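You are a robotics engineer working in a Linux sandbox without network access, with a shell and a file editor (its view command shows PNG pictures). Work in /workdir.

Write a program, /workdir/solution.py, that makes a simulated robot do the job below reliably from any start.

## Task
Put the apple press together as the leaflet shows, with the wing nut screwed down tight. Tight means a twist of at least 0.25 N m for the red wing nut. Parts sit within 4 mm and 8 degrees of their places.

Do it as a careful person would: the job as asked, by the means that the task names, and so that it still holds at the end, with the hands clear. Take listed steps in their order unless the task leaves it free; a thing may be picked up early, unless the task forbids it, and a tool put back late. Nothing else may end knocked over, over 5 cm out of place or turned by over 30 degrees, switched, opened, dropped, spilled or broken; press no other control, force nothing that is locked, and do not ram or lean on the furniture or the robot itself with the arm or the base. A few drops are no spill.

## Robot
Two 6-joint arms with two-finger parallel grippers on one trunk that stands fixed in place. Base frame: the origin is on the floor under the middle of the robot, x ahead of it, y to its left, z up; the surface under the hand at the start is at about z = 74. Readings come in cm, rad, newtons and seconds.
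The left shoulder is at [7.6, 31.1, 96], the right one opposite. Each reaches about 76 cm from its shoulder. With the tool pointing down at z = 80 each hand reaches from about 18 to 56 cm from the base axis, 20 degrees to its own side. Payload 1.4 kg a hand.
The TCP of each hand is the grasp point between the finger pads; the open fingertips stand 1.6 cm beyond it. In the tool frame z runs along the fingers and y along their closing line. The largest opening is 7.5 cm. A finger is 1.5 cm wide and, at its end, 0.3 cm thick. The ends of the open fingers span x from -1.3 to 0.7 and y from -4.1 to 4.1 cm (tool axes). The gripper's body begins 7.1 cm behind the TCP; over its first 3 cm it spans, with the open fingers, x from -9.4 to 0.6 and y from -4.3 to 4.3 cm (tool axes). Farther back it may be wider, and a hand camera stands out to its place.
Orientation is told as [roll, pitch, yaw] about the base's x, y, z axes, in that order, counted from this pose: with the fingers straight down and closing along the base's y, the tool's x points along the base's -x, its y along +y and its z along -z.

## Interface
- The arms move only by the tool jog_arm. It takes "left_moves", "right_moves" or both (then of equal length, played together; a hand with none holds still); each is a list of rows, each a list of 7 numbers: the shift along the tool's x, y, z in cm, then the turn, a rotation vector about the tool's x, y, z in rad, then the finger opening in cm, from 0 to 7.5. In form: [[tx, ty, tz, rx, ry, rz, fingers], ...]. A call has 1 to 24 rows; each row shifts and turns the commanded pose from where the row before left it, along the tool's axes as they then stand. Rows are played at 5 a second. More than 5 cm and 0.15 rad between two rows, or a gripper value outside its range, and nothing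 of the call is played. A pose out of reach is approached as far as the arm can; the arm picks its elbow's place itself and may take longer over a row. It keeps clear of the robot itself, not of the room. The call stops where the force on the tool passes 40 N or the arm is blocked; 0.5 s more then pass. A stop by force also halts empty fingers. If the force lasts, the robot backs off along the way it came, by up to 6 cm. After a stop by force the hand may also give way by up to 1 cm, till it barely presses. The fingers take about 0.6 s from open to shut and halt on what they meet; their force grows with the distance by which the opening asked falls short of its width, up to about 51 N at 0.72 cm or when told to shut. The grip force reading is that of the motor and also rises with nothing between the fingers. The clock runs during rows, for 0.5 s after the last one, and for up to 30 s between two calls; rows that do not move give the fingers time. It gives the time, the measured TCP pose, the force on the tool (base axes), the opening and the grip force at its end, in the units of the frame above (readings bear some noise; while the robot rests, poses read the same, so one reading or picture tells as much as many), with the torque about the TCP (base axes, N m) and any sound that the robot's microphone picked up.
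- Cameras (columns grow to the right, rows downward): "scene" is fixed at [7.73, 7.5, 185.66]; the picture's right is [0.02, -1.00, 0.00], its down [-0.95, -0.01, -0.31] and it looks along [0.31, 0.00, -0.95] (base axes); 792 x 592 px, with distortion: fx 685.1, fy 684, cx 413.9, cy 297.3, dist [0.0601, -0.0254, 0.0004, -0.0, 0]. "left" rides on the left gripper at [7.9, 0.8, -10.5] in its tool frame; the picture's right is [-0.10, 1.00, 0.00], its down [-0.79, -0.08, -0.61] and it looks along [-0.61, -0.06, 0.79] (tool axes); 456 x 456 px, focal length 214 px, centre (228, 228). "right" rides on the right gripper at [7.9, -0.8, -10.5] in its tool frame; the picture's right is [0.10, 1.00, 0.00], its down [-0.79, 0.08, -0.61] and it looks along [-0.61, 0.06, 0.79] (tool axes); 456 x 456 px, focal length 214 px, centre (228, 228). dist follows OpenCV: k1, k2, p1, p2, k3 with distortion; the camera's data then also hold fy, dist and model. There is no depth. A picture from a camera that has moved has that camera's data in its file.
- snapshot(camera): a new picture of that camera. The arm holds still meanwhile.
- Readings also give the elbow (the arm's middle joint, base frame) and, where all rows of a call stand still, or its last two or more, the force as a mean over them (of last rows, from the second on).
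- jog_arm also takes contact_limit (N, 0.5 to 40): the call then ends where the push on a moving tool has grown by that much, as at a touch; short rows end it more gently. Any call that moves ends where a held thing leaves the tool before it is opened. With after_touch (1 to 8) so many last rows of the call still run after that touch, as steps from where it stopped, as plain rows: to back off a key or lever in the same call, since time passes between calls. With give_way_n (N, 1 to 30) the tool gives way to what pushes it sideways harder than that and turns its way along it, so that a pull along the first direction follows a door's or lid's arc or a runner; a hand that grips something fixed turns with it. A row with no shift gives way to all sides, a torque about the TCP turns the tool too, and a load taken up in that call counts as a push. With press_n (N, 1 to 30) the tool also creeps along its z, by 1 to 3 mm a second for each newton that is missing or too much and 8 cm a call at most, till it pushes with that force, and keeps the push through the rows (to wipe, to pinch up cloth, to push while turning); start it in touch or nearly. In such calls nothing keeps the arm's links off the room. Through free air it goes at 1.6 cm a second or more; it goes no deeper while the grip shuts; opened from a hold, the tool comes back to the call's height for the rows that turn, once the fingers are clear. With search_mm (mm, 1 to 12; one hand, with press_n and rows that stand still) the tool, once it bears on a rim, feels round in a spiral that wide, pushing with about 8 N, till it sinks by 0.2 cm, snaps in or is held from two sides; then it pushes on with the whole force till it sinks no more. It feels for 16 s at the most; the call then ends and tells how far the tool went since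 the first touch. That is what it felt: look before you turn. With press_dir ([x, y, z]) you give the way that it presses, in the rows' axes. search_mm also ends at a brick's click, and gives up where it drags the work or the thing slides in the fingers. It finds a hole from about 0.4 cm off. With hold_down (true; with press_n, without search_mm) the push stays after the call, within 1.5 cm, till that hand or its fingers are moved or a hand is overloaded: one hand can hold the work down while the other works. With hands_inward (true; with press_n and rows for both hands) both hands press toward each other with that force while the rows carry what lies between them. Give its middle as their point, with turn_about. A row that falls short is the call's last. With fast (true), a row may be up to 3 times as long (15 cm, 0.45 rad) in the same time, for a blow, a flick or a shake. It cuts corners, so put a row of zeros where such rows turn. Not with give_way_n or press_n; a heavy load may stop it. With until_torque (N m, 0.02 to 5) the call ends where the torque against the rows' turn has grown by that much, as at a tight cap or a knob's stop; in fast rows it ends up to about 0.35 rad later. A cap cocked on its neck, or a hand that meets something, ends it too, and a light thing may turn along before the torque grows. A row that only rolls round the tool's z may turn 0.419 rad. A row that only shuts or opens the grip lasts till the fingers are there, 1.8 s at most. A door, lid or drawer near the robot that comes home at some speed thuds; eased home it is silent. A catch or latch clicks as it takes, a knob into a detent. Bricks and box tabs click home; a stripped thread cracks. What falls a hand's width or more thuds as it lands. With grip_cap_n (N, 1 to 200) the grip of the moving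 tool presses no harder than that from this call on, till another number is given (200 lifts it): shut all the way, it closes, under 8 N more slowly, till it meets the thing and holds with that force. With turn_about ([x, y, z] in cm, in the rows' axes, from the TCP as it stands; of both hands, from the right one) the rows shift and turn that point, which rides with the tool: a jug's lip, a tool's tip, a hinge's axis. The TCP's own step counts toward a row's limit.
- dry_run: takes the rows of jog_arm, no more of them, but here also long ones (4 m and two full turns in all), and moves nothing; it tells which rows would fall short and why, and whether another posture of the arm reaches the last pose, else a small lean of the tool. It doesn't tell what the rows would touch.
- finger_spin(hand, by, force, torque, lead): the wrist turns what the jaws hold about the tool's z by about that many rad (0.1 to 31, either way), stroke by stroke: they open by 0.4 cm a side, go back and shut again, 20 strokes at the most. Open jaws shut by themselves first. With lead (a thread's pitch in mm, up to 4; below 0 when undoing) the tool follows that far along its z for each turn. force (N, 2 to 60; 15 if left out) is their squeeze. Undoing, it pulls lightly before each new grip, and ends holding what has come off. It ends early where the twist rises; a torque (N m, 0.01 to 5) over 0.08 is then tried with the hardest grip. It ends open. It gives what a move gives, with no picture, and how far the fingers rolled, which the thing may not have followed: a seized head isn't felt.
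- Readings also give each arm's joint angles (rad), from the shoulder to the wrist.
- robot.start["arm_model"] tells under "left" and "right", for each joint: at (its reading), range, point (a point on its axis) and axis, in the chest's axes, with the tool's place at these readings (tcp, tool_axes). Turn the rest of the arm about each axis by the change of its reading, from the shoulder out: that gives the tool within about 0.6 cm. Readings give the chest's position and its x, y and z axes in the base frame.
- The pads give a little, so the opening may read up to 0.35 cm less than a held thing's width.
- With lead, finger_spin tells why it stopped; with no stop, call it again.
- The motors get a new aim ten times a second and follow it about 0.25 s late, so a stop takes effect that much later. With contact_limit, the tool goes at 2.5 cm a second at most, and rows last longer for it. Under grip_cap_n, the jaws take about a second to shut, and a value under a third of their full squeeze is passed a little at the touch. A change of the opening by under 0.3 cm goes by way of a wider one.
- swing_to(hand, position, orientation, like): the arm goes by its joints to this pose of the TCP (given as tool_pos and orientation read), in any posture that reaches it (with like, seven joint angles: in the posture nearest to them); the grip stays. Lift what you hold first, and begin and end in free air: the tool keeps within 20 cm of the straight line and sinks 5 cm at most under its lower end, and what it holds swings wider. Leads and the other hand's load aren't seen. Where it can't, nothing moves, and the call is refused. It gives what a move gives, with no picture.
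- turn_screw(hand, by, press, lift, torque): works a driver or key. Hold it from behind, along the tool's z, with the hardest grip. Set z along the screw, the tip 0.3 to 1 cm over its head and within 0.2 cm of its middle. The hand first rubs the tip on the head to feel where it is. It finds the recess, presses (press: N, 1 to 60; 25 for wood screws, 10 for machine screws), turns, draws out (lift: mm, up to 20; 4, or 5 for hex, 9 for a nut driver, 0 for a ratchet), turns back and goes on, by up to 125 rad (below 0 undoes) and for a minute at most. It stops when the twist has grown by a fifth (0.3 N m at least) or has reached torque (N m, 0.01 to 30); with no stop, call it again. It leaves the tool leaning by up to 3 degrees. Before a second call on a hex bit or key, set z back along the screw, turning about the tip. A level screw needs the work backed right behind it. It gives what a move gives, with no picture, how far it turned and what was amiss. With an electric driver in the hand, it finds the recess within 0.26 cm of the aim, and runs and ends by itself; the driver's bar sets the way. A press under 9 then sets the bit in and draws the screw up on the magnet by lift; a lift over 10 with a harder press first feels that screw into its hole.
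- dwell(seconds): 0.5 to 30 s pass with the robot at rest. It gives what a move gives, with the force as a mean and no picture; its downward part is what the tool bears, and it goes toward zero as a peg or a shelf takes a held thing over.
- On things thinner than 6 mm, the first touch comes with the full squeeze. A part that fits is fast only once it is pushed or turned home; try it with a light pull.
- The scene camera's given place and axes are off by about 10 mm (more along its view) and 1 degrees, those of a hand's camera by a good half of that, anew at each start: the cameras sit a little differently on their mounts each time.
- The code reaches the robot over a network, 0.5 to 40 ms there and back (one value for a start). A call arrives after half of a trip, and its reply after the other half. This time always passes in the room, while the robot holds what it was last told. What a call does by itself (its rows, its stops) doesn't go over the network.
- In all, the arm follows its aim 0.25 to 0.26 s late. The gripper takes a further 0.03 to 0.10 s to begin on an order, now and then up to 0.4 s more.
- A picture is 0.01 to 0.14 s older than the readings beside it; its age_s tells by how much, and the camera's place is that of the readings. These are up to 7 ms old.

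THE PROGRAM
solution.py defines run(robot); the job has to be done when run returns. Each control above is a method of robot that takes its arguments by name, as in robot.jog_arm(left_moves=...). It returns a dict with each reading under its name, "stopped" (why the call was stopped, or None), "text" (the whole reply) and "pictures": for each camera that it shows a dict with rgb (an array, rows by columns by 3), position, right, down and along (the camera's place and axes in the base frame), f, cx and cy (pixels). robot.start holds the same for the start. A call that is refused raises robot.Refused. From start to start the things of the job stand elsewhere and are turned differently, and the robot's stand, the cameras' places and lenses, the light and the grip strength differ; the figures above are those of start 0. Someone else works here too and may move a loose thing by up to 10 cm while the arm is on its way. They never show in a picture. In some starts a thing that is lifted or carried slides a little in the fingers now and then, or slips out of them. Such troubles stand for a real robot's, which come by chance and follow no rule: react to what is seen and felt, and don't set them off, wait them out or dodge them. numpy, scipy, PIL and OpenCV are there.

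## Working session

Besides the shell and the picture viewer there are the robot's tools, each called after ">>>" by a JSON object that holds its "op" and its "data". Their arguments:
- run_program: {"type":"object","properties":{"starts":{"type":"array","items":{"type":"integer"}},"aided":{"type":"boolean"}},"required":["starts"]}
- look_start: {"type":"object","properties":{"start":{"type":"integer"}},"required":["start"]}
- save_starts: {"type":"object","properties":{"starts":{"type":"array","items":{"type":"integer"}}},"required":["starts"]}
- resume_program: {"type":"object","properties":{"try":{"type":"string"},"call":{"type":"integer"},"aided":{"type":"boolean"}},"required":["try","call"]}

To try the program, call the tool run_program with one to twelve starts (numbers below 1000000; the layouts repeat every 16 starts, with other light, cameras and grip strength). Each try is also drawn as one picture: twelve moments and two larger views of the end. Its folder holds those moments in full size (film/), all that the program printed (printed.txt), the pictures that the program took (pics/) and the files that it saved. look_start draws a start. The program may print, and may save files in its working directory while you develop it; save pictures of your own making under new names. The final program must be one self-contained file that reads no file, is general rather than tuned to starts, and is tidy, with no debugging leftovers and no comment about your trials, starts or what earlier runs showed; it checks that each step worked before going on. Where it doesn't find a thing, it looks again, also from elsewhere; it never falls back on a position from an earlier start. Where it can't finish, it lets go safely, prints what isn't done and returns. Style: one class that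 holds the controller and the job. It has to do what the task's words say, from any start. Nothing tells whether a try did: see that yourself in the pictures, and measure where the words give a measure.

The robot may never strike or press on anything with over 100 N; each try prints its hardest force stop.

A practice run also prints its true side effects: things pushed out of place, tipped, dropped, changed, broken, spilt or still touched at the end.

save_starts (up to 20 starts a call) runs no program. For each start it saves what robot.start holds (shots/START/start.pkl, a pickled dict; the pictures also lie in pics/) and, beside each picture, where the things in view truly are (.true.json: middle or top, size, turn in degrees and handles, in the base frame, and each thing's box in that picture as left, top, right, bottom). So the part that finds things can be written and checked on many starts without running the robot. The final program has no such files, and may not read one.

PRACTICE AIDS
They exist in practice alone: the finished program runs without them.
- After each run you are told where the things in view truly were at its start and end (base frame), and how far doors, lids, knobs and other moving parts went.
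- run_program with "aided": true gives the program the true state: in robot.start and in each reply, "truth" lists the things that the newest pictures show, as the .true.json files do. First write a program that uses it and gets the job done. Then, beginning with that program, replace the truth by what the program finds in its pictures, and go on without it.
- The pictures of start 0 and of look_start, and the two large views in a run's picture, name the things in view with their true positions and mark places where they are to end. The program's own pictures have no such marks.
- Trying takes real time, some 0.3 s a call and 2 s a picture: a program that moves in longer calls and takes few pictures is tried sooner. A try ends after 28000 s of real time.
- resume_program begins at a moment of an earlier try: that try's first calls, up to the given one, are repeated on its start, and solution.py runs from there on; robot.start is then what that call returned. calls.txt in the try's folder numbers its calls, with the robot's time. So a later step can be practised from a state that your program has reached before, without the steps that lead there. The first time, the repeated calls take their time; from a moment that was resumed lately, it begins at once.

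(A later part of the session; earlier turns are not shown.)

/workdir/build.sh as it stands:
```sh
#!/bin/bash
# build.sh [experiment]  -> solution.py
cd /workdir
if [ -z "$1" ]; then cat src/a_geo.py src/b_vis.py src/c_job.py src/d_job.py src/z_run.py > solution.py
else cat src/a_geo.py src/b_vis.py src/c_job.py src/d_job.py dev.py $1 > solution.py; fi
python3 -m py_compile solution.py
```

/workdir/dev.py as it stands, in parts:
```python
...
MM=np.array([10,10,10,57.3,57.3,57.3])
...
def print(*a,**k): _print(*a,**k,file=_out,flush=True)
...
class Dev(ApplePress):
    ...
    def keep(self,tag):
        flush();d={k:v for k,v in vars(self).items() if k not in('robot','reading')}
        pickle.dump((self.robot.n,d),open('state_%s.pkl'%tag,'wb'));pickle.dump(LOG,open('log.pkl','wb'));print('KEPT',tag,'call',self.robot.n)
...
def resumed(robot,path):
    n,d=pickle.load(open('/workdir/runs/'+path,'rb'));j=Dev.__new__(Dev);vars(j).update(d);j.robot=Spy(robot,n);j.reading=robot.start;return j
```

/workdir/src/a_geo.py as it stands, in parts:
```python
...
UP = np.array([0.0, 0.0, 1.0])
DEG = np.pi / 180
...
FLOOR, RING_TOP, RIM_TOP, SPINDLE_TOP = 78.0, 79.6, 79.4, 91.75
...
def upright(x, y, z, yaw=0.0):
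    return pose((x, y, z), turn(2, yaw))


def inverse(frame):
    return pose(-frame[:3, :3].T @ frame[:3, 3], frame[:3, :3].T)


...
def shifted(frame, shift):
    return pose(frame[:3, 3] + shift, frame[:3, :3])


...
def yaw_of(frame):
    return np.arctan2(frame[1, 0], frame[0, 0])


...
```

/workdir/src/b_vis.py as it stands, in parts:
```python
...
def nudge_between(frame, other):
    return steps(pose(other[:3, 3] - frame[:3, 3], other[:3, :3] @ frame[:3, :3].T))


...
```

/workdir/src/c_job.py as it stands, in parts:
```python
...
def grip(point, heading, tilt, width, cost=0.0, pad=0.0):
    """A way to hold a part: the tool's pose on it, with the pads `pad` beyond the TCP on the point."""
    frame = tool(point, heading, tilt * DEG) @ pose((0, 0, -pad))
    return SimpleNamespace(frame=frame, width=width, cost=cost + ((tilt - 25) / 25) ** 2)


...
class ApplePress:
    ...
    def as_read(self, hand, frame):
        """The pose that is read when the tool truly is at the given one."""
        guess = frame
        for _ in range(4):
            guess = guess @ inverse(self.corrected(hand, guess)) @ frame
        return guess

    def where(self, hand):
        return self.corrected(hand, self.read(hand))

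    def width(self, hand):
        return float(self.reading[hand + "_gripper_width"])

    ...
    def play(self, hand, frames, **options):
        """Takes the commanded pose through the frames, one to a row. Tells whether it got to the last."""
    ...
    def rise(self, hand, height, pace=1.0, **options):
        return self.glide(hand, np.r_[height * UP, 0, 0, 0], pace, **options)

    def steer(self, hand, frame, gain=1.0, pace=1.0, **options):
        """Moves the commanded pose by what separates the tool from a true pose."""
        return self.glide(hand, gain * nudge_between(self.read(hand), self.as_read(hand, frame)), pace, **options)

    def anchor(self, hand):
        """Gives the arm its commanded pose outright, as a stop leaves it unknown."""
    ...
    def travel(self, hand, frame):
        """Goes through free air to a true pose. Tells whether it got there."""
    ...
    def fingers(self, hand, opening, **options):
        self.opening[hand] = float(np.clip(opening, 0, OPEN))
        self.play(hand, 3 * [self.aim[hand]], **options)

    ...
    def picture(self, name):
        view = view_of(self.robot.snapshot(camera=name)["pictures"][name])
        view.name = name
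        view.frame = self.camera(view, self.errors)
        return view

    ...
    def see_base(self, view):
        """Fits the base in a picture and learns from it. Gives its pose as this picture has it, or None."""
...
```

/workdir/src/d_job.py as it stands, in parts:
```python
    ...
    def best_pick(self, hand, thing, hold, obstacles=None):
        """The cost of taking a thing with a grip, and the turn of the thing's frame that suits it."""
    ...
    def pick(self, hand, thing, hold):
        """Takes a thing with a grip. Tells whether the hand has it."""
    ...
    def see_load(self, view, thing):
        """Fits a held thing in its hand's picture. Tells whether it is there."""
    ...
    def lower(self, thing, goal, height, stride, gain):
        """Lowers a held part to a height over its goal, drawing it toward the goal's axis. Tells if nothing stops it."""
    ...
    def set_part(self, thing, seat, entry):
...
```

```bash
cd /workdir; sed -n '/KEPT collar/,$p' runs/015*/dbg.txt | cut -c1-200 
```

```text
KEPT collar call 436
  travel 438 right [ 43.99 -44.51  79.44] True 2.3s t=753 off [-0.31 -0.31 -0.03  0.13  0.1   0.18]
   fit 439 right fit_thing:nut share 0.60/83 [-0.48  0.22 -0.13 -0.09  0.1   0.59] sd [0.4 0.6 0.4 0.3 0.3 0.3]
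  shut 2.43 [-1.43 -1.16 -0.05 -0.25  0.53 -0.2 ]
pick 3.2705701378939147 True
-39 102
  travel 446 right [49.23 -4.92 94.88] True 12.7s t=770 off [-0.15 -0.47 -0.02 -0.37 -0.11 -0.32]
   fit 447 right see_base share 0.69/61 [ 0.04  0.26  0.03  0.13 -0.24 -0.01] sd [0.1 0.2 0.2 0.2 0.1 0.2]
   fit 447 right see_load:nut share 0.54/63 [-0.18  0.09  0.08 -0.59 -0.18 -0.56] sd [0.3 0.8 0.2 0.4 0.7 0.4]
   fit 447 right run share 0.43/187 [-0.02  0.03  0.02  0.06 -0.02  0.01] sd [0.4 0.6 0.3 0.2 0.2 0.3]
seen [-0.88 -5.43 11.7  -0.51  0.02 -0.33]
KEPT above call 448
   lower 7.1 [-0.38 -0.35  7.39 -0.25  0.18  0.02] [1.4, 0.1, 1.0]
   lower 3.9 [-0.06 -0.47  4.31 -0.27  0.27  0.09] [-1.6, -0.7, -1.3]
   lower 1.5 [ 1.    0.33 -1.44 -0.   -0.16 -0.21] [4.6, 2.0, -2.1]
   lower -3.4 [ 1.    0.42 -1.86 -0.01 -0.17 -0.32] [8.8, 2.6, 3.5]
   lower -5.4 [ 0.98  0.56 -2.66  0.1  -0.14 -0.33] [-6.8, -1.9, -3.2]
   lower -7.4 [ 0.98  0.65 -2.76  0.1  -0.14 -0.33] [5.1, 0.5, 5.2]
   lower -9.0 [ 0.8   0.91 -3.08  0.55 -0.25 -0.42] [6.9, 1.2, 6.2]
True False
[{'name': 'red wing nut', 'centre': [49.5, -3.5, 93.0], 'size': [6.0, 2.5, 3.0], 'yaw': 103.0, 'tilt': 0, 'foot_top_z': [91.5, 94.5]}]
KEPT on call 456
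turn 20 [  0.09   0.98  -3.63   0.96  -0.2  -19.33] [3.5, -1.3, 5.5] [-0.14, 0.11, 0.03] 2.43
 pull [  1.11  -1.21  -0.6   -0.32  -0.49 -19.76] [-4.0, 0.2, -15.0] [0.28, 0.2, 0.08] 2.43
[([49.5, -3.5, 93.0], 84.0, 0, [91.5, 94.5])]
turn 60 [ -0.22   0.55  -3.6    0.56  -0.27 -59.96] [0.8, -3.6, 5.9] [0.32, -0.05, 0.04] 2.43
 pull [ -0.94  -0.06  -0.46  -0.19  -0.24 -60.09] [-0.4, 0.0, -14.8] [0.27, -0.11, -0.02] 2.43
[([49.4, -3.5, 93.0], 43.0, 0, [91.5, 94.6])]
turn 130 [  -0.04   -0.28   -3.2     0.31   -1.7  -129.37] [0.4, -0.8, 2.4] [0.05, 0.1, 0.06] 2.43
 pull [  -0.71    0.4    -0.32   -0.56   -0.51 -130.35] [-3.9, -9.2, -14.8] [0.32, -0.45, 0.05] 2.43
[([49.5, -3.5, 93.0], -27.0, 0, [91.5, 94.5])]
  travel 473 right [49.89 -2.6  98.06] True 2.6s t=807 off [-0.27 -0.36 -0.22 -0.45  0.43 -0.13]
True
KEPT crank call 475
crank 0 True [-3.17  6.69  0.86] [ 1.93 -0.15  0.29] [6.3, 5.2, 1.1] [-0.02, 0.03, -0.03]
crank 1 True [-10.36   4.57   5.66] [ 2.32 -2.41  0.54] [4.4, 3.7, 2.7] [0.02, -0.06, -0.01]
crank 2 True [-2.36  0.53  1.33] [ 0.22 -0.83  0.16] [-4.2, -3.2, -1.7] [-0.03, -0.07, 0.03]
crank 3 True [ 0.23  3.13 -0.1 ] [0.88 0.39 0.24] [-2.2, -0.3, -0.4] [-0.02, -0.02, -0.03]
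62 [([49.5, -3.5, 92.9], -124.0, 0, [91.4, 94.4])]
crank 4 True [-4.15  8.38  1.1 ] [3.   0.31 0.84] [6.6, 6.8, 1.0] [0.04, 0.01, -0.01]
crank 5 True [-11.46   4.8    6.22] [ 2.27 -2.31  0.65] [4.5, 2.4, 2.6] [0.07, -0.04, 0.03]
crank 6 True [-8.47  0.55  5.64] [-0.58 -2.08 -0.52] [-4.2, -6.1, 4.5] [-0.07, -0.05, -0.05]
crank 7 True [ 0.55  2.41 -0.33] [ 0.62  0.45 -0.07] [-5.2, -2.0, -1.1] [-0.01, 0.01, -0.03]
62 [([49.5, -3.5, 92.8], 54.0, 0, [91.3, 94.3])]
crank 8 True [-4.82  9.76  0.96] [2.7  0.27 0.75] [4.4, 6.2, 0.2] [-0.01, 0.05, -0.03]
crank 9 True [-12.09   6.05   6.81] [ 2.39 -2.63  0.5 ] [4.8, 2.3, 2.8] [0.03, -0.06, 0.02]
crank 10 True [-9.19 -0.04  6.62] [-0.4  -2.38 -0.41] [-3.5, -5.4, 4.1] [-0.08, 0.0, 0.0]
crank 11 True [0.   2.41 0.15] [0.74 0.64 0.06] [-6.7, -2.8, -1.1] [0.0, -0.08, -0.01]
62 [([49.5, -3.5, 92.8], -126.0, 0, [91.3, 94.3])]
crank 12 True [-4.82  9.68  0.99] [3.19 0.41 0.72] [4.3, 6.1, 2.3] [0.01, 0.04, -0.04]
crank 13 True [-13.51   7.5    7.64] [ 2.7  -3.12  0.37] [7.1, 1.8, 2.5] [0.04, 0.03, 0.04]
crank 14 True [-10.15  -0.62   7.21] [-0.5  -2.76 -0.68] [-2.9, -3.8, 5.2] [-0.06, 0.03, -0.02]
crank 15 True [0.89 2.16 0.32] [0.78 0.21 0.22] [-6.8, -3.0, -2.8] [-0.01, -0.05, 0.0]
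62 [([49.5, -3.5, 92.7], 54.0, 0, [91.2, 94.2])]
crank 16 True [-4.37  9.66  1.3 ] [3.02 0.05 0.66] [4.1, 5.7, 1.4] [-0.01, 0.02, -0.06]
crank 17 True [-15.09   9.77   8.15] [ 2.77 -3.87  0.19] [5.5, 2.6, 3.7] [0.02, -0.02, 0.0]
crank 18 True [-11.52  -2.2    7.95] [-0.4  -3.37 -0.63] [-3.7, -5.9, 5.3] [-0.04, -0.04, 0.01]
crank 19 True [-15.64   1.86   6.65] [-2.52  1.08 -0.95] [-12.5, -9.5, 16.7] [0.07, -0.09, -0.07]
62 [([49.5, -3.5, 92.6], -129.0, 0, [91.1, 94.1])]
crank 20 True [-15.83   0.19   5.27] [2.6  2.82 1.13] [-6.5, 0.2, 14.7] [-0.08, 0.24, -0.01]
crank 21 True [-16.28   3.53   6.76] [ 3.73 -2.54  0.79] [4.9, 5.3, 1.8] [0.09, -0.05, 0.03]
crank 22 True [-15.75  -2.22   7.79] [-0.77 -4.19 -0.87] [-0.1, -5.8, 1.7] [-0.01, -0.04, 0.04]
crank 23 True [-20.21   2.64   4.25] [-3.42  1.81 -0.82] [-13.2, -9.1, 17.1] [-0.1, -0.03, -0.1]
62 [([49.5, -3.5, 92.6], -143.0, 0, [91.1, 94.1])]
crank 24 True [-19.44  -1.74   4.65] [2.85 4.05 1.3 ] [-7.9, -0.8, 16.6] [-0.04, 0.17, -0.01]
crank 25 True [-17.54   2.9    6.85] [ 4.26 -2.64  1.11] [7.5, 6.7, 1.1] [0.06, -0.01, 0.07]
crank 26 True [-16.32  -1.94   7.81] [-0.79 -4.33 -0.94] [-1.6, -6.2, 2.6] [0.01, -0.03, 0.03]
crank 27 True [-20.35   2.46   4.83] [-3.45  1.66 -0.88] [-13.9, -9.6, 20.7] [-0.11, -0.04, -0.07]
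62 [([49.5, -3.5, 92.6], -147.0, 0, [91.1, 94.1])]
crank 28 True [-19.48  -1.88   4.64] [2.95 3.65 1.25] [-8.3, -0.5, 18.6] [-0.04, 0.17, 0.01]
crank 29 True [-17.78   2.12   6.19] [ 4.1  -2.66  1.  ] [4.6, 4.8, 1.6] [0.1, 0.03, 0.05]
crank 30 True [-17.15  -0.64   6.19] [-1.44 -4.32 -1.17] [-1.8, -7.2, 5.2] [0.04, -0.03, 0.07]
crank 31 True [-20.58   2.03   3.82] [-3.45  1.59 -0.8 ] [-14.3, -10.3, 22.5] [-0.1, -0.01, -0.08]
62 [([49.5, -3.5, 92.6], -151.0, 0, [91.1, 94.1])]
crank 32 True [-19.22  -1.98   3.79] [2.82 3.9  1.13] [-9.7, -2.2, 20.1] [-0.04, 0.16, 0.0]
crank 33 True [-17.98   2.01   5.65] [ 4.63 -2.63  0.99] [4.7, 4.4, 3.7] [0.06, 0.07, 0.0]
crank 34 True [-18.74  -0.11   4.85] [-1.56 -4.65 -1.5 ] [-0.6, -7.8, 5.5] [-0.03, -0.04, 0.0]
crank 35 True [-22.17   0.96   1.84] [-3.76  1.47 -0.91] [-14.5, -10.5, 22.1] [-0.05, -0.08, -0.01]
62 [([49.5, -3.5, 92.6], -154.0, 0, [91.1, 94.1])]
[([49.5, -3.5, 92.6], -154.0, 0, [91.1, 94.1])]
KEPT end call 521
```

```bash
cd /workdir
cat > x8.py <<'E'
def tr(j): return [(t['centre'],t['yaw'],t['tilt'],t['foot_top_z']) for t in j.robot.truth if 'nut' in t['name']]
def run(robot):
    j=resumed(robot,'010_start0/state_spacer.pkl');nut=j.parts[5];h='right'
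    try:
        j.set_part(j.parts[4],89.3,91.75)
        hold=grip((0,0,1.3),0,40,2.5,pad=.7)
        print('pick',j.best_pick(h,nut,hold)[0],j.pick(h,nut,hold))
        c=j.base.frame[:3,3]
        place=upright(0,0,SPINDLE_TOP-RING_TOP,10*DEG-yaw_of(j.base.frame))
        j.travel(h,shifted(j.base.frame@place,1.3*UP)@inverse(nut.in_hand))
        v=j.picture(h);b=j.see_base(v);keep=nut.in_hand;j.see_load(v,nut);nut.in_hand=keep
        goal=(j.base.frame if b is None else b)@place
        j.steer(h,shifted(goal,1.1*UP)@inverse(nut.in_hand))
        print(j.lower(nut,goal,.15,.32,.6),j.lower(nut,goal,-.6,.25,.2))
        assert j.width(h)>2
        hold=inverse(nut.in_hand);z=91.52;c=goal[:3,3]
        def at(yaw,z): return j.as_read(h,upright(c[0],c[1],z,yaw*DEG)@hold)
        def show(tag): print(tag,nudge_between(upright(c[0],c[1],z,0),j.where(h)@inverse(hold))*MM,j.reading[h+'_force'],j.reading[h+'_ft_torque'],j.width(h))
        j.play(h,[at(y,z-.3) for y in range(5,-16,-5)]);show('first')
        for k in range(30):
            j.fingers(h,7.5)
            if not j.aim_known[h]: j.anchor(h)
            j.play(h,[at(y,z) for y in np.linspace(-15,75,14)]+[at(75,z)]);show(' back')
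            j.fingers(h,0);show(' shut')
            if z<90.62:
                j.keep('near');break
            ok=j.play(h,[at(y,z) for y in np.linspace(75,-15,14)],until_torque=.35);z-=.175/4;show('turn %d %s'%(k,ok))
            if k%4==3: j.picture(h);print(z,tr(j))
        for k in range(5):
            for y in np.arange(72,-16,-3):
                j.play(h,2*[at(y,z)]);show('step %d'%y)
                if abs(j.reading[h+'_ft_torque'][2])>1.6: break
            else:
                z-=.175/4;j.fingers(h,7.5);j.play(h,[at(y,z) for y in np.linspace(-15,75,14)]+[at(75,z)]);j.fingers(h,0);continue
            break
        j.picture(h);print(z,tr(j))
        j.fingers(h,7.5);j.rise(h,5);j.picture(h);print(z,tr(j))
    finally: j.keep('end')
E
./build.sh x8.py
```

```text
(no output)
```

>>> {"op": "resume_program", "data": {"try": "010_start0", "call": 411, "aided": true}}

```text
start 0: the program ran to its end; ended at 1166 s after 305 calls; force stops 0; side effects: none; picture: runs/016_start0/film.png
truly, at the start (base frame, cm): beech stave middle [44.8, 30.9, 80.0], turned -101.0 degrees; beech stave middle [44.0, 26.7, 80.0], turned -101.0 degrees; beech stave middle [43.3, 22.6, 80.0], turned -101.0 degrees; beech stave middle [42.5, 18.5, 80.0], turned -101.0 degrees; beech stave middle [41.7, 14.3, 80.0], turned -101.0 degrees; beech stave middle [38.9, 32.0, 80.0], turned -101.0 degrees; beech stave middle [38.1, 27.8, 80.0], turned -101.0 degrees; beech stave middle [37.4, 23.7, 80.0], turned -101.0 degrees; beech stave middle [36.6, 19.6, 80.0], turned -101.0 degrees; beech stave middle [35.8, 15.4, 80.0], turned -101.0 degrees; steel hoop middle [57.1, 15.8, 74.9], turned 90.0 degrees; round pressing plate middle [42.3, -25.1,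 76.1], turned -16.0 degrees; spacer block middle [36.5, -35.9, 75.7], turned -136.0 degrees; spacer block middle [56.1, -20.1, 75.7], turned -73.0 degrees; brass thrust collar middle [31.6, -11.3, 74.6], turned -32.0 degrees; red wing nut middle [45.5, -43.9, 75.5], turned -56.0 degrees
truly, at the end (base frame, cm): beech stave middle [44.1, -5.3, 83.0], turned -162.0 degrees; beech stave middle [55.0, -1.8, 83.0], turned -161.0 degrees; beech stave middle [46.1, 1.1, 83.0], turned -54.0 degrees; beech stave middle [44.0, -1.7, 83.0], turned 162.0 degrees; beech stave middle [52.9, 1.2, 83.0], turned -125.0 degrees; beech stave middle [46.2, -8.2, 83.0], turned -126.0 degrees; steel hoop middle [49.7, -3.4, 87.3], turned 95.0 degrees; round pressing plate middle [49.5, -3.5, 80.1], turned -2.0 degrees; spacer block middle [49.5, -3.6, 87.5], turned -138.0 degrees; spacer block middle [49.5, -3.6, 84.0], turned -32.0 degrees; brass thrust collar middle [49.6, -3.5, 89.9], turned -10.0 degrees; red wing nut middle [49.5, -3.5, 92.0], turned -10.0 degrees; green press base middle [48.2, -3.5, 82.9], turned -90.0 degrees; press leaflet middle [76.3, -5.3, 87.3], turned -92.0 degrees; stave stand middle [40.3, 23.1, 75.4], turned -101.0 degrees
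```

```bash
cd /workdir; sed -n '/^pick/,$p' runs/016*/dbg.txt | cut -c1-170 > /tmp/a; wc -l /tmp/a; head -32 /tmp/a; echo ...; grep -n "^9[01]\|call" /tmp/a; tail -32 /tmp/a
```

```text
237 /tmp/a
pick 3.2705701378939147 True
  travel 445 right [48.77 -4.57 94.91] True 6.3s t=765 off [-0.43 -0.57 -0.14 -0.64  0.55 -0.25]
   fit 446 right see_base share 0.73/59 [ 0.03 -0.08 -0.03 -0.04 -0.08  0.  ] sd [0.4 0.1 0.2 0.1 0.2 0.2]
   fit 446 right see_load:nut share 0.51/61 [ 0.3   0.11 -0.01 -0.15  1.03  0.02] sd [0.8 0.3 0.2 0.7 0.5 0.4]
   lower 6.9 [ 0.27  0.88  8.49  0.26 -0.05  0.11] [0.2, 0.6, 0.4]
   lower 3.7 [ 0.32  0.68  4.99  0.3  -0.04  0.14] [0.3, -0.1, 0.2]
   lower 1.5 [-0.69  0.38  1.85  0.09  0.16  0.05] [-1.4, -2.4, -1.4]
   lower -0.7 [-0.97  0.18 -0.91 -0.14  0.3   0.09] [-0.7, 0.0, 0.5]
   lower -3.2 [-1.02 -0.27 -2.11  0.06  0.32 -0.19] [1.2, 0.7, 5.6]
   lower -5.7 [-0.92 -0.09 -2.91  0.02  0.32 -0.05] [-1.2, -1.0, 8.7]
   lower -6.0 [-0.92 -0.09 -2.91  0.02  0.32 -0.05] [-0.5, 0.1, 8.6]
True True
first [ -0.01  -1.66  -0.74  -0.01  -0.57 -14.35] [-5.0, -4.5, 2.1] [-0.05, 0.05, 0.1] 2.43
 back [-0.85 -3.2   0.2  -0.23 -0.29 74.66] [-5.1, -1.3, -1.2] [-0.01, -0.08, -0.01] 7.49
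 shut [-0.17 -3.59  0.22 -0.25 -0.32 74.85] [-1.7, 0.0, 0.3] [-0.01, -0.1, -0.06] 5.95
turn 0 True [ -2.1   -1.74   0.35  -0.33   0.21 -13.58] [-3.6, -2.5, -0.5] [-0.33, -0.03, 0.09] 5.95
 back [-0.99 -2.99 -0.15 -0.32 -0.03 74.57] [3.3, 0.0, 1.8] [-0.05, 0.03, -0.06] 7.49
 shut [-0.17 -3.37 -0.45 -0.38 -0.17 74.74] [-5.3, -0.8, 0.8] [0.07, -0.16, -0.07] 2.43
turn 1 True [ -2.33  -1.37  -0.23  -0.1    0.29 -13.63] [-2.7, -0.7, 0.0] [-0.33, -0.03, 0.11] 2.43
 back [-0.47 -3.34  0.09 -0.33 -0.22 74.8 ] [-4.9, -0.5, -0.9] [0.02, -0.05, -0.02] 7.49
 shut [-0.03 -3.59  0.13 -0.37 -0.03 74.99] [-1.8, -0.1, 0.1] [0.03, -0.16, 0.0] 5.95
turn 2 True [ -2.13  -1.67   0.34  -0.4    0.28 -13.54] [-3.8, -3.7, -0.5] [-0.25, 0.1, 0.08] 5.95
 back [-0.7  -2.89  0.53 -0.28 -0.01 74.61] [2.2, -0.3, 0.8] [-0.06, 0.07, -0.04] 7.46
 shut [-0.65 -2.87 -0.63 -0.23  0.02 74.87] [-5.7, -1.8, 0.6] [0.05, -0.21, 0.04] 2.46
turn 3 True [ -2.33  -1.16  -0.66  -0.02   0.28 -13.67] [-4.3, -3.2, -0.2] [-0.17, 0.02, 0.11] 2.46
91.34499999999998 [([49.5, -3.5, 92.9], -7.0, 0, [91.4, 94.4])]
 back [-0.63 -2.79 -0.37 -0.42 -0.28 74.61] [-5.4, -1.0, -0.8] [-0.03, -0.01, -0.01] 7.49
 shut [-0.1  -2.59 -0.27 -0.48 -0.34 74.82] [2.0, 1.3, 1.3] [-0.09, -0.09, -0.04] 5.92
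turn 4 True [ -1.54  -1.94  -0.07  -0.54   0.24 -13.6 ] [-4.3, -2.5, 0.3] [-0.29, -0.08, 0.14] 5.95
 back [-0.39 -2.76  0.4  -0.24 -0.13 74.57] [3.0, 1.7, 1.2] [-0.02, 0.03, -0.03] 7.49
 shut [ 0.08 -3.65 -0.49 -0.3  -0.19 74.72] [2.1, 2.1, 0.8] [-0.24, -0.09, -0.01] 2.5
turn 5 True [ -2.12  -1.22  -0.26  -0.16   0.24 -13.72] [-1.5, -1.3, 0.3] [-0.18, 0.2, 0.11] 2.5
...
26:91.34499999999998 [([49.5, -3.5, 92.9], -7.0, 0, [91.4, 94.4])]
39:91.16999999999997 [([49.5, -3.5, 92.7], -1.0, 0, [91.2, 94.2])]
52:90.99499999999996 [([49.5, -3.5, 92.5], 6.0, 0, [91.0, 94.0])]
65:90.81999999999995 [([49.5, -3.5, 92.4], 57.0, 0, [90.9, 93.9])]
78:90.64499999999994 [([49.5, -3.5, 92.2], 61.0, 0, [90.7, 93.7])]
84:KEPT near call 547
235:90.38249999999992 [([49.5, -3.5, 92.0], -10.0, 0, [90.5, 93.5])]
236:90.38249999999992 [([49.5, -3.5, 92.0], -10.0, 0, [90.5, 93.5])]
237:KEPT end call 716
step 69 [-0.84  1.17 -0.36  0.47 -0.58 71.26] [2.2, -0.7, 1.1] [0.07, 0.08, 0.47] 5.95
step 66 [-0.81  1.18 -0.4   0.54 -0.74 68.53] [4.1, 0.8, 3.3] [0.16, 0.09, 0.54] 5.95
step 63 [-0.71  1.02 -0.13  0.34 -0.56 65.58] [5.5, -1.8, 3.4] [0.29, 0.35, 0.72] 5.95
step 60 [-0.65  1.05 -0.25  0.42 -0.86 62.86] [4.9, -2.2, 4.3] [0.26, 0.34, 0.79] 5.95
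step 57 [-0.2   0.93 -0.28 -0.14 -1.06 60.32] [5.1, 0.1, 1.6] [0.18, 0.28, 0.83] 5.95
step 54 [ 0.96  1.18 -0.71 -0.89 -1.14 57.6 ] [1.1, -0.8, 0.5] [-0.03, -0.08, 0.72] 5.92
step 51 [ 1.62  1.51 -0.36 -1.27 -1.24 55.61] [6.3, 0.9, 0.5] [0.01, 0.0, 0.87] 5.92
step 48 [ 1.57  0.88 -0.58 -1.11 -1.28 52.91] [4.1, 0.7, 1.2] [-0.02, -0.15, 0.97] 5.92
step 45 [-0.1  -0.14 -1.   -1.16 -0.98 49.17] [-0.7, -2.1, 0.3] [-0.04, -0.09, 0.83] 5.89
step 42 [-1.6  -1.87 -1.4  -1.06  0.21 44.92] [-2.2, -2.8, 1.7] [-0.1, -0.27, 0.39] 5.86
step 39 [-18.63 -13.76  -5.48  -1.42   4.94  38.82] [-10.3, -6.3, 10.1] [-0.04, -0.03, 0.02] 0.74
step 36 [-19.49 -13.2   -5.5   -1.23   5.13  36.4 ] [-7.6, -6.0, 11.0] [0.02, -0.09, 0.07] 0.74
step 33 [-19.56 -12.43  -5.68  -1.06   4.89  33.64] [-5.3, -4.1, 12.8] [-0.19, 0.25, 0.09] 0.74
step 30 [-20.32 -11.69  -5.69  -1.06   5.01  30.49] [-9.8, -6.5, 12.5] [0.15, -0.11, 0.07] 0.74
step 27 [-20.6  -11.18  -5.8   -0.97   5.02  27.79] [-11.5, -7.2, 10.8] [0.03, 0.07, 0.03] 0.74
step 24 [-20.76 -10.95  -5.68  -1.02   5.05  24.69] [-7.8, -3.8, 13.5] [-0.09, 0.31, 0.08] 0.74
step 21 [-20.96 -10.4   -5.72  -1.2    5.22  21.41] [-8.7, -4.3, 11.0] [0.26, -0.11, 0.03] 0.74
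step 18 [-21.08  -9.74  -5.72  -1.28   4.84  18.65] [-11.6, -6.8, 9.4] [0.13, 0.27, 0.09] 0.74
step 15 [-21.28  -8.99  -5.81  -1.27   5.16  15.9 ] [-10.0, -3.8, 13.1] [0.07, 0.37, 0.08] 0.74
step 12 [-21.3   -8.44  -5.79  -1.13   4.91  13.37] [-13.1, -5.4, 7.9] [0.21, -0.16, 0.14] 0.74
step 9 [-21.71  -7.35  -5.39  -1.09   4.99  10.69] [-13.7, -6.8, 6.7] [0.22, -0.15, 0.17] 0.74
step 6 [-21.73  -6.19  -5.63  -1.23   5.16   7.46] [-15.5, -6.5, 8.9] [0.35, -0.27, 0.13] 0.74
step 3 [-22.03  -5.36  -5.64  -1.15   5.12   5.06] [-11.2, -6.1, 9.4] [0.35, 0.23, 0.19] 0.74
step 0 [-22.15  -4.69  -5.32  -1.31   5.14   2.94] [-8.9, -3.2, 11.9] [0.35, 0.21, 0.35] 0.74
step -3 [-22.25  -4.17  -5.24  -1.6    5.32   0.61] [-6.9, -4.7, 10.9] [0.51, 0.65, 0.64] 0.77
step -6 [-22.36  -2.66  -4.9   -1.1    5.31  -2.86] [-6.4, -0.6, 10.8] [0.24, 0.26, 0.32] 0.77
step -9 [-21.95  -1.46  -5.05  -0.65   5.2   -6.35] [-12.4, -4.2, 6.6] [0.27, 0.05, 0.16] 0.74
step -12 [-21.97   0.08  -4.96  -0.46   5.21  -9.43] [-11.3, -4.1, 5.6] [0.23, 0.11, 0.2] 0.74
step -15 [-21.67   1.11  -5.14  -0.38   5.35 -12.45] [-12.4, -2.9, 6.2] [0.24, 0.0, 0.18] 0.74
90.38249999999992 [([49.5, -3.5, 92.0], -10.0, 0, [90.5, 93.5])]
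90.38249999999992 [([49.5, -3.5, 92.0], -10.0, 0, [90.5, 93.5])]
KEPT end call 716
```

```bash
cd /workdir; sed -n '53,64p' /tmp/a | cut -c1-150; echo; sed -n '80,206p' /tmp/a | awk '{print}' | python3 -c "
import sys,re
o=[]
for l in sys.stdin:
    n=re.findall(r'-?\d+\.?\d*',l)
    if l.startswith('step'): o.append('%s:%s/%s'%(n[0],n[-2],n[-1]))
print(' '.join(o))"
```

```text
 back [ 0.68 -2.37  0.13 -0.13 -0.61 74.71] [-3.7, -1.0, -1.1] [0.01, -0.05, -0.07] 7.46
 shut [ 0.36 -2.21  0.32 -0.12 -0.24 75.3 ] [-4.7, -1.3, 0.4] [0.05, -0.41, -0.01] 5.76
turn 12 True [ -0.9   -1.87   0.89  -0.18   0.07 -13.83] [-4.8, -2.5, -0.1] [-0.26, -0.07, 0.07] 5.73
 back [ 0.93 -2.07  1.18 -0.2  -0.25 74.64] [-5.1, -1.3, -0.7] [0.01, -0.04, 0.0] 7.49
 shut [ 0.23 -1.73  0.74  0.09 -0.02 74.65] [-2.6, -1.2, -0.3] [-0.04, 0.05, 0.0] 2.5
turn 13 True [ -1.91  -0.37   1.02   0.18   0.23 -14.12] [-3.8, -3.8, -0.7] [-0.09, 0.19, 0.11] 2.5
 back [ 0.5  -2.01  0.33 -0.24 -0.13 74.62] [2.6, 1.8, 0.2] [-0.03, 0.06, -0.06] 7.49
 shut [-0.33 -3.78 -0.77 -0.25  0.4  74.78] [-4.9, -1.3, -0.6] [0.03, -0.27, -0.07] 2.53
turn 14 True [ -2.66  -0.84  -0.65  -0.08   0.79 -14.15] [-5.4, -4.1, 0.4] [0.03, -0.15, 0.1] 2.53
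 back [ 0.35 -2.    0.89 -0.1  -0.01 74.54] [-4.2, -0.8, -1.1] [0.01, 0.02, -0.03] 7.49
 shut [ 0.52 -1.82  0.93 -0.16  0.08 74.95] [-5.8, -1.7, 0.4] [-0.05, -0.26, -0.05] 5.73
turn 15 True [ -0.49  -1.76   1.15  -0.41   0.28 -13.89] [-2.2, -1.2, 0.2] [-0.21, 0.03, 0.09] 5.73

72:0.05/5.89 69:0.06/5.89 66:0.06/5.89 63:0.06/5.89 60:0.06/5.89 57:0.08/5.89 54:0.08/5.89 51:0.1/5.89 48:0.08/5.89 45:0.05/5.89 42:0.07/5.89 39:0.09/5.89 36:0.08/5.89 33:0.12/5.89 30:0.13/5.89 27:0.09/5.89 24:0.13/5.89 21:0.07/5.89 18:0.08/5.89 15:0.05/5.89 12:0.06/5.86 9:0.09/5.86 6:0.03/5.86 3:0.08/5.86 0:0.11/5.86 -3:0.08/5.86 -6:0.06/5.86 -9:0.1/5.86 -12:0.07/5.86 -15:0.04/5.86 72:0.04/2.5 69:0.08/2.5 66:0.06/2.5 63:0.06/2.5 60:0.07/2.5 57:0.1/2.5 54:0.05/2.5 51:0.04/2.5 48:0.1/2.5 45:0.04/2.5 42:0.1/2.5 39:0.06/2.5 36:0.09/2.5 33:0.11/2.5 30:0.07/2.5 27:0.1/2.5 24:0.1/2.5 21:0.11/2.5 18:0.08/2.5 15:0.15/2.5 12:0.13/2.5 9:0.1/2.5 6:0.11/2.5 3:0.07/2.5 0:0.11/2.5 -3:0.11/2.5 -6:0.12/2.5 -9:0.11/2.5 -12:0.08/2.5 -15:0.11/2.5 72:0.08/5.92 69:0.09/5.92 66:0.08/5.92 63:0.1/5.92 60:0.08/5.92 57:0.1/5.92 54:0.05/5.92 51:0.12/5.92 48:0.11/5.92 45:0.07/5.92 42:0.1/5.92 39:0.09/5.92 36:0.08/5.92 33:0.09/5.92 30:0.09/5.92 27:0.06/5.92 24:0.08/5.92 21:0.11/5.92 18:0.09/5.92 15:0.06/5.92 12:0.09/5.92 9:0.08/5.92 6:0.08/5.92 3:0.06/5.92 0:0.08/5.92 -3:0.08/5.92 -6:0.1/5.92 -9:0.03/5.92 -12:0.02/5.92 -15:0.11/5.92 72:0.06/2.5 69:0.02/2.5 66:0.09/2.5 63:0.07/2.5 60:0.13/2.5 57:0.02/2.5 54:0.08/2.46 51:0.13/2.46 48:0.05/2.46 45:0.09/2.46 42:0.07/2.46 39:0.07/2.46 36:0.07/2.46 33:0.05/2.46 30:0.04/2.46 27:0.08/2.46 24:0.05/2.46 21:0.11/2.46 18:0.09/2.46 15:0.12/2.46 12:0.17/2.46 9:0.2/2.46 6:0.18/2.46 3:0.11/2.46 0:0.16/2.43 -3:0.2/2.43 -6:0.28/2.43 -9:0.33/2.43 -12:0.31/2.43 -15:0.34/2.43 72:0.36/5.95 69:0.47/5.95
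```

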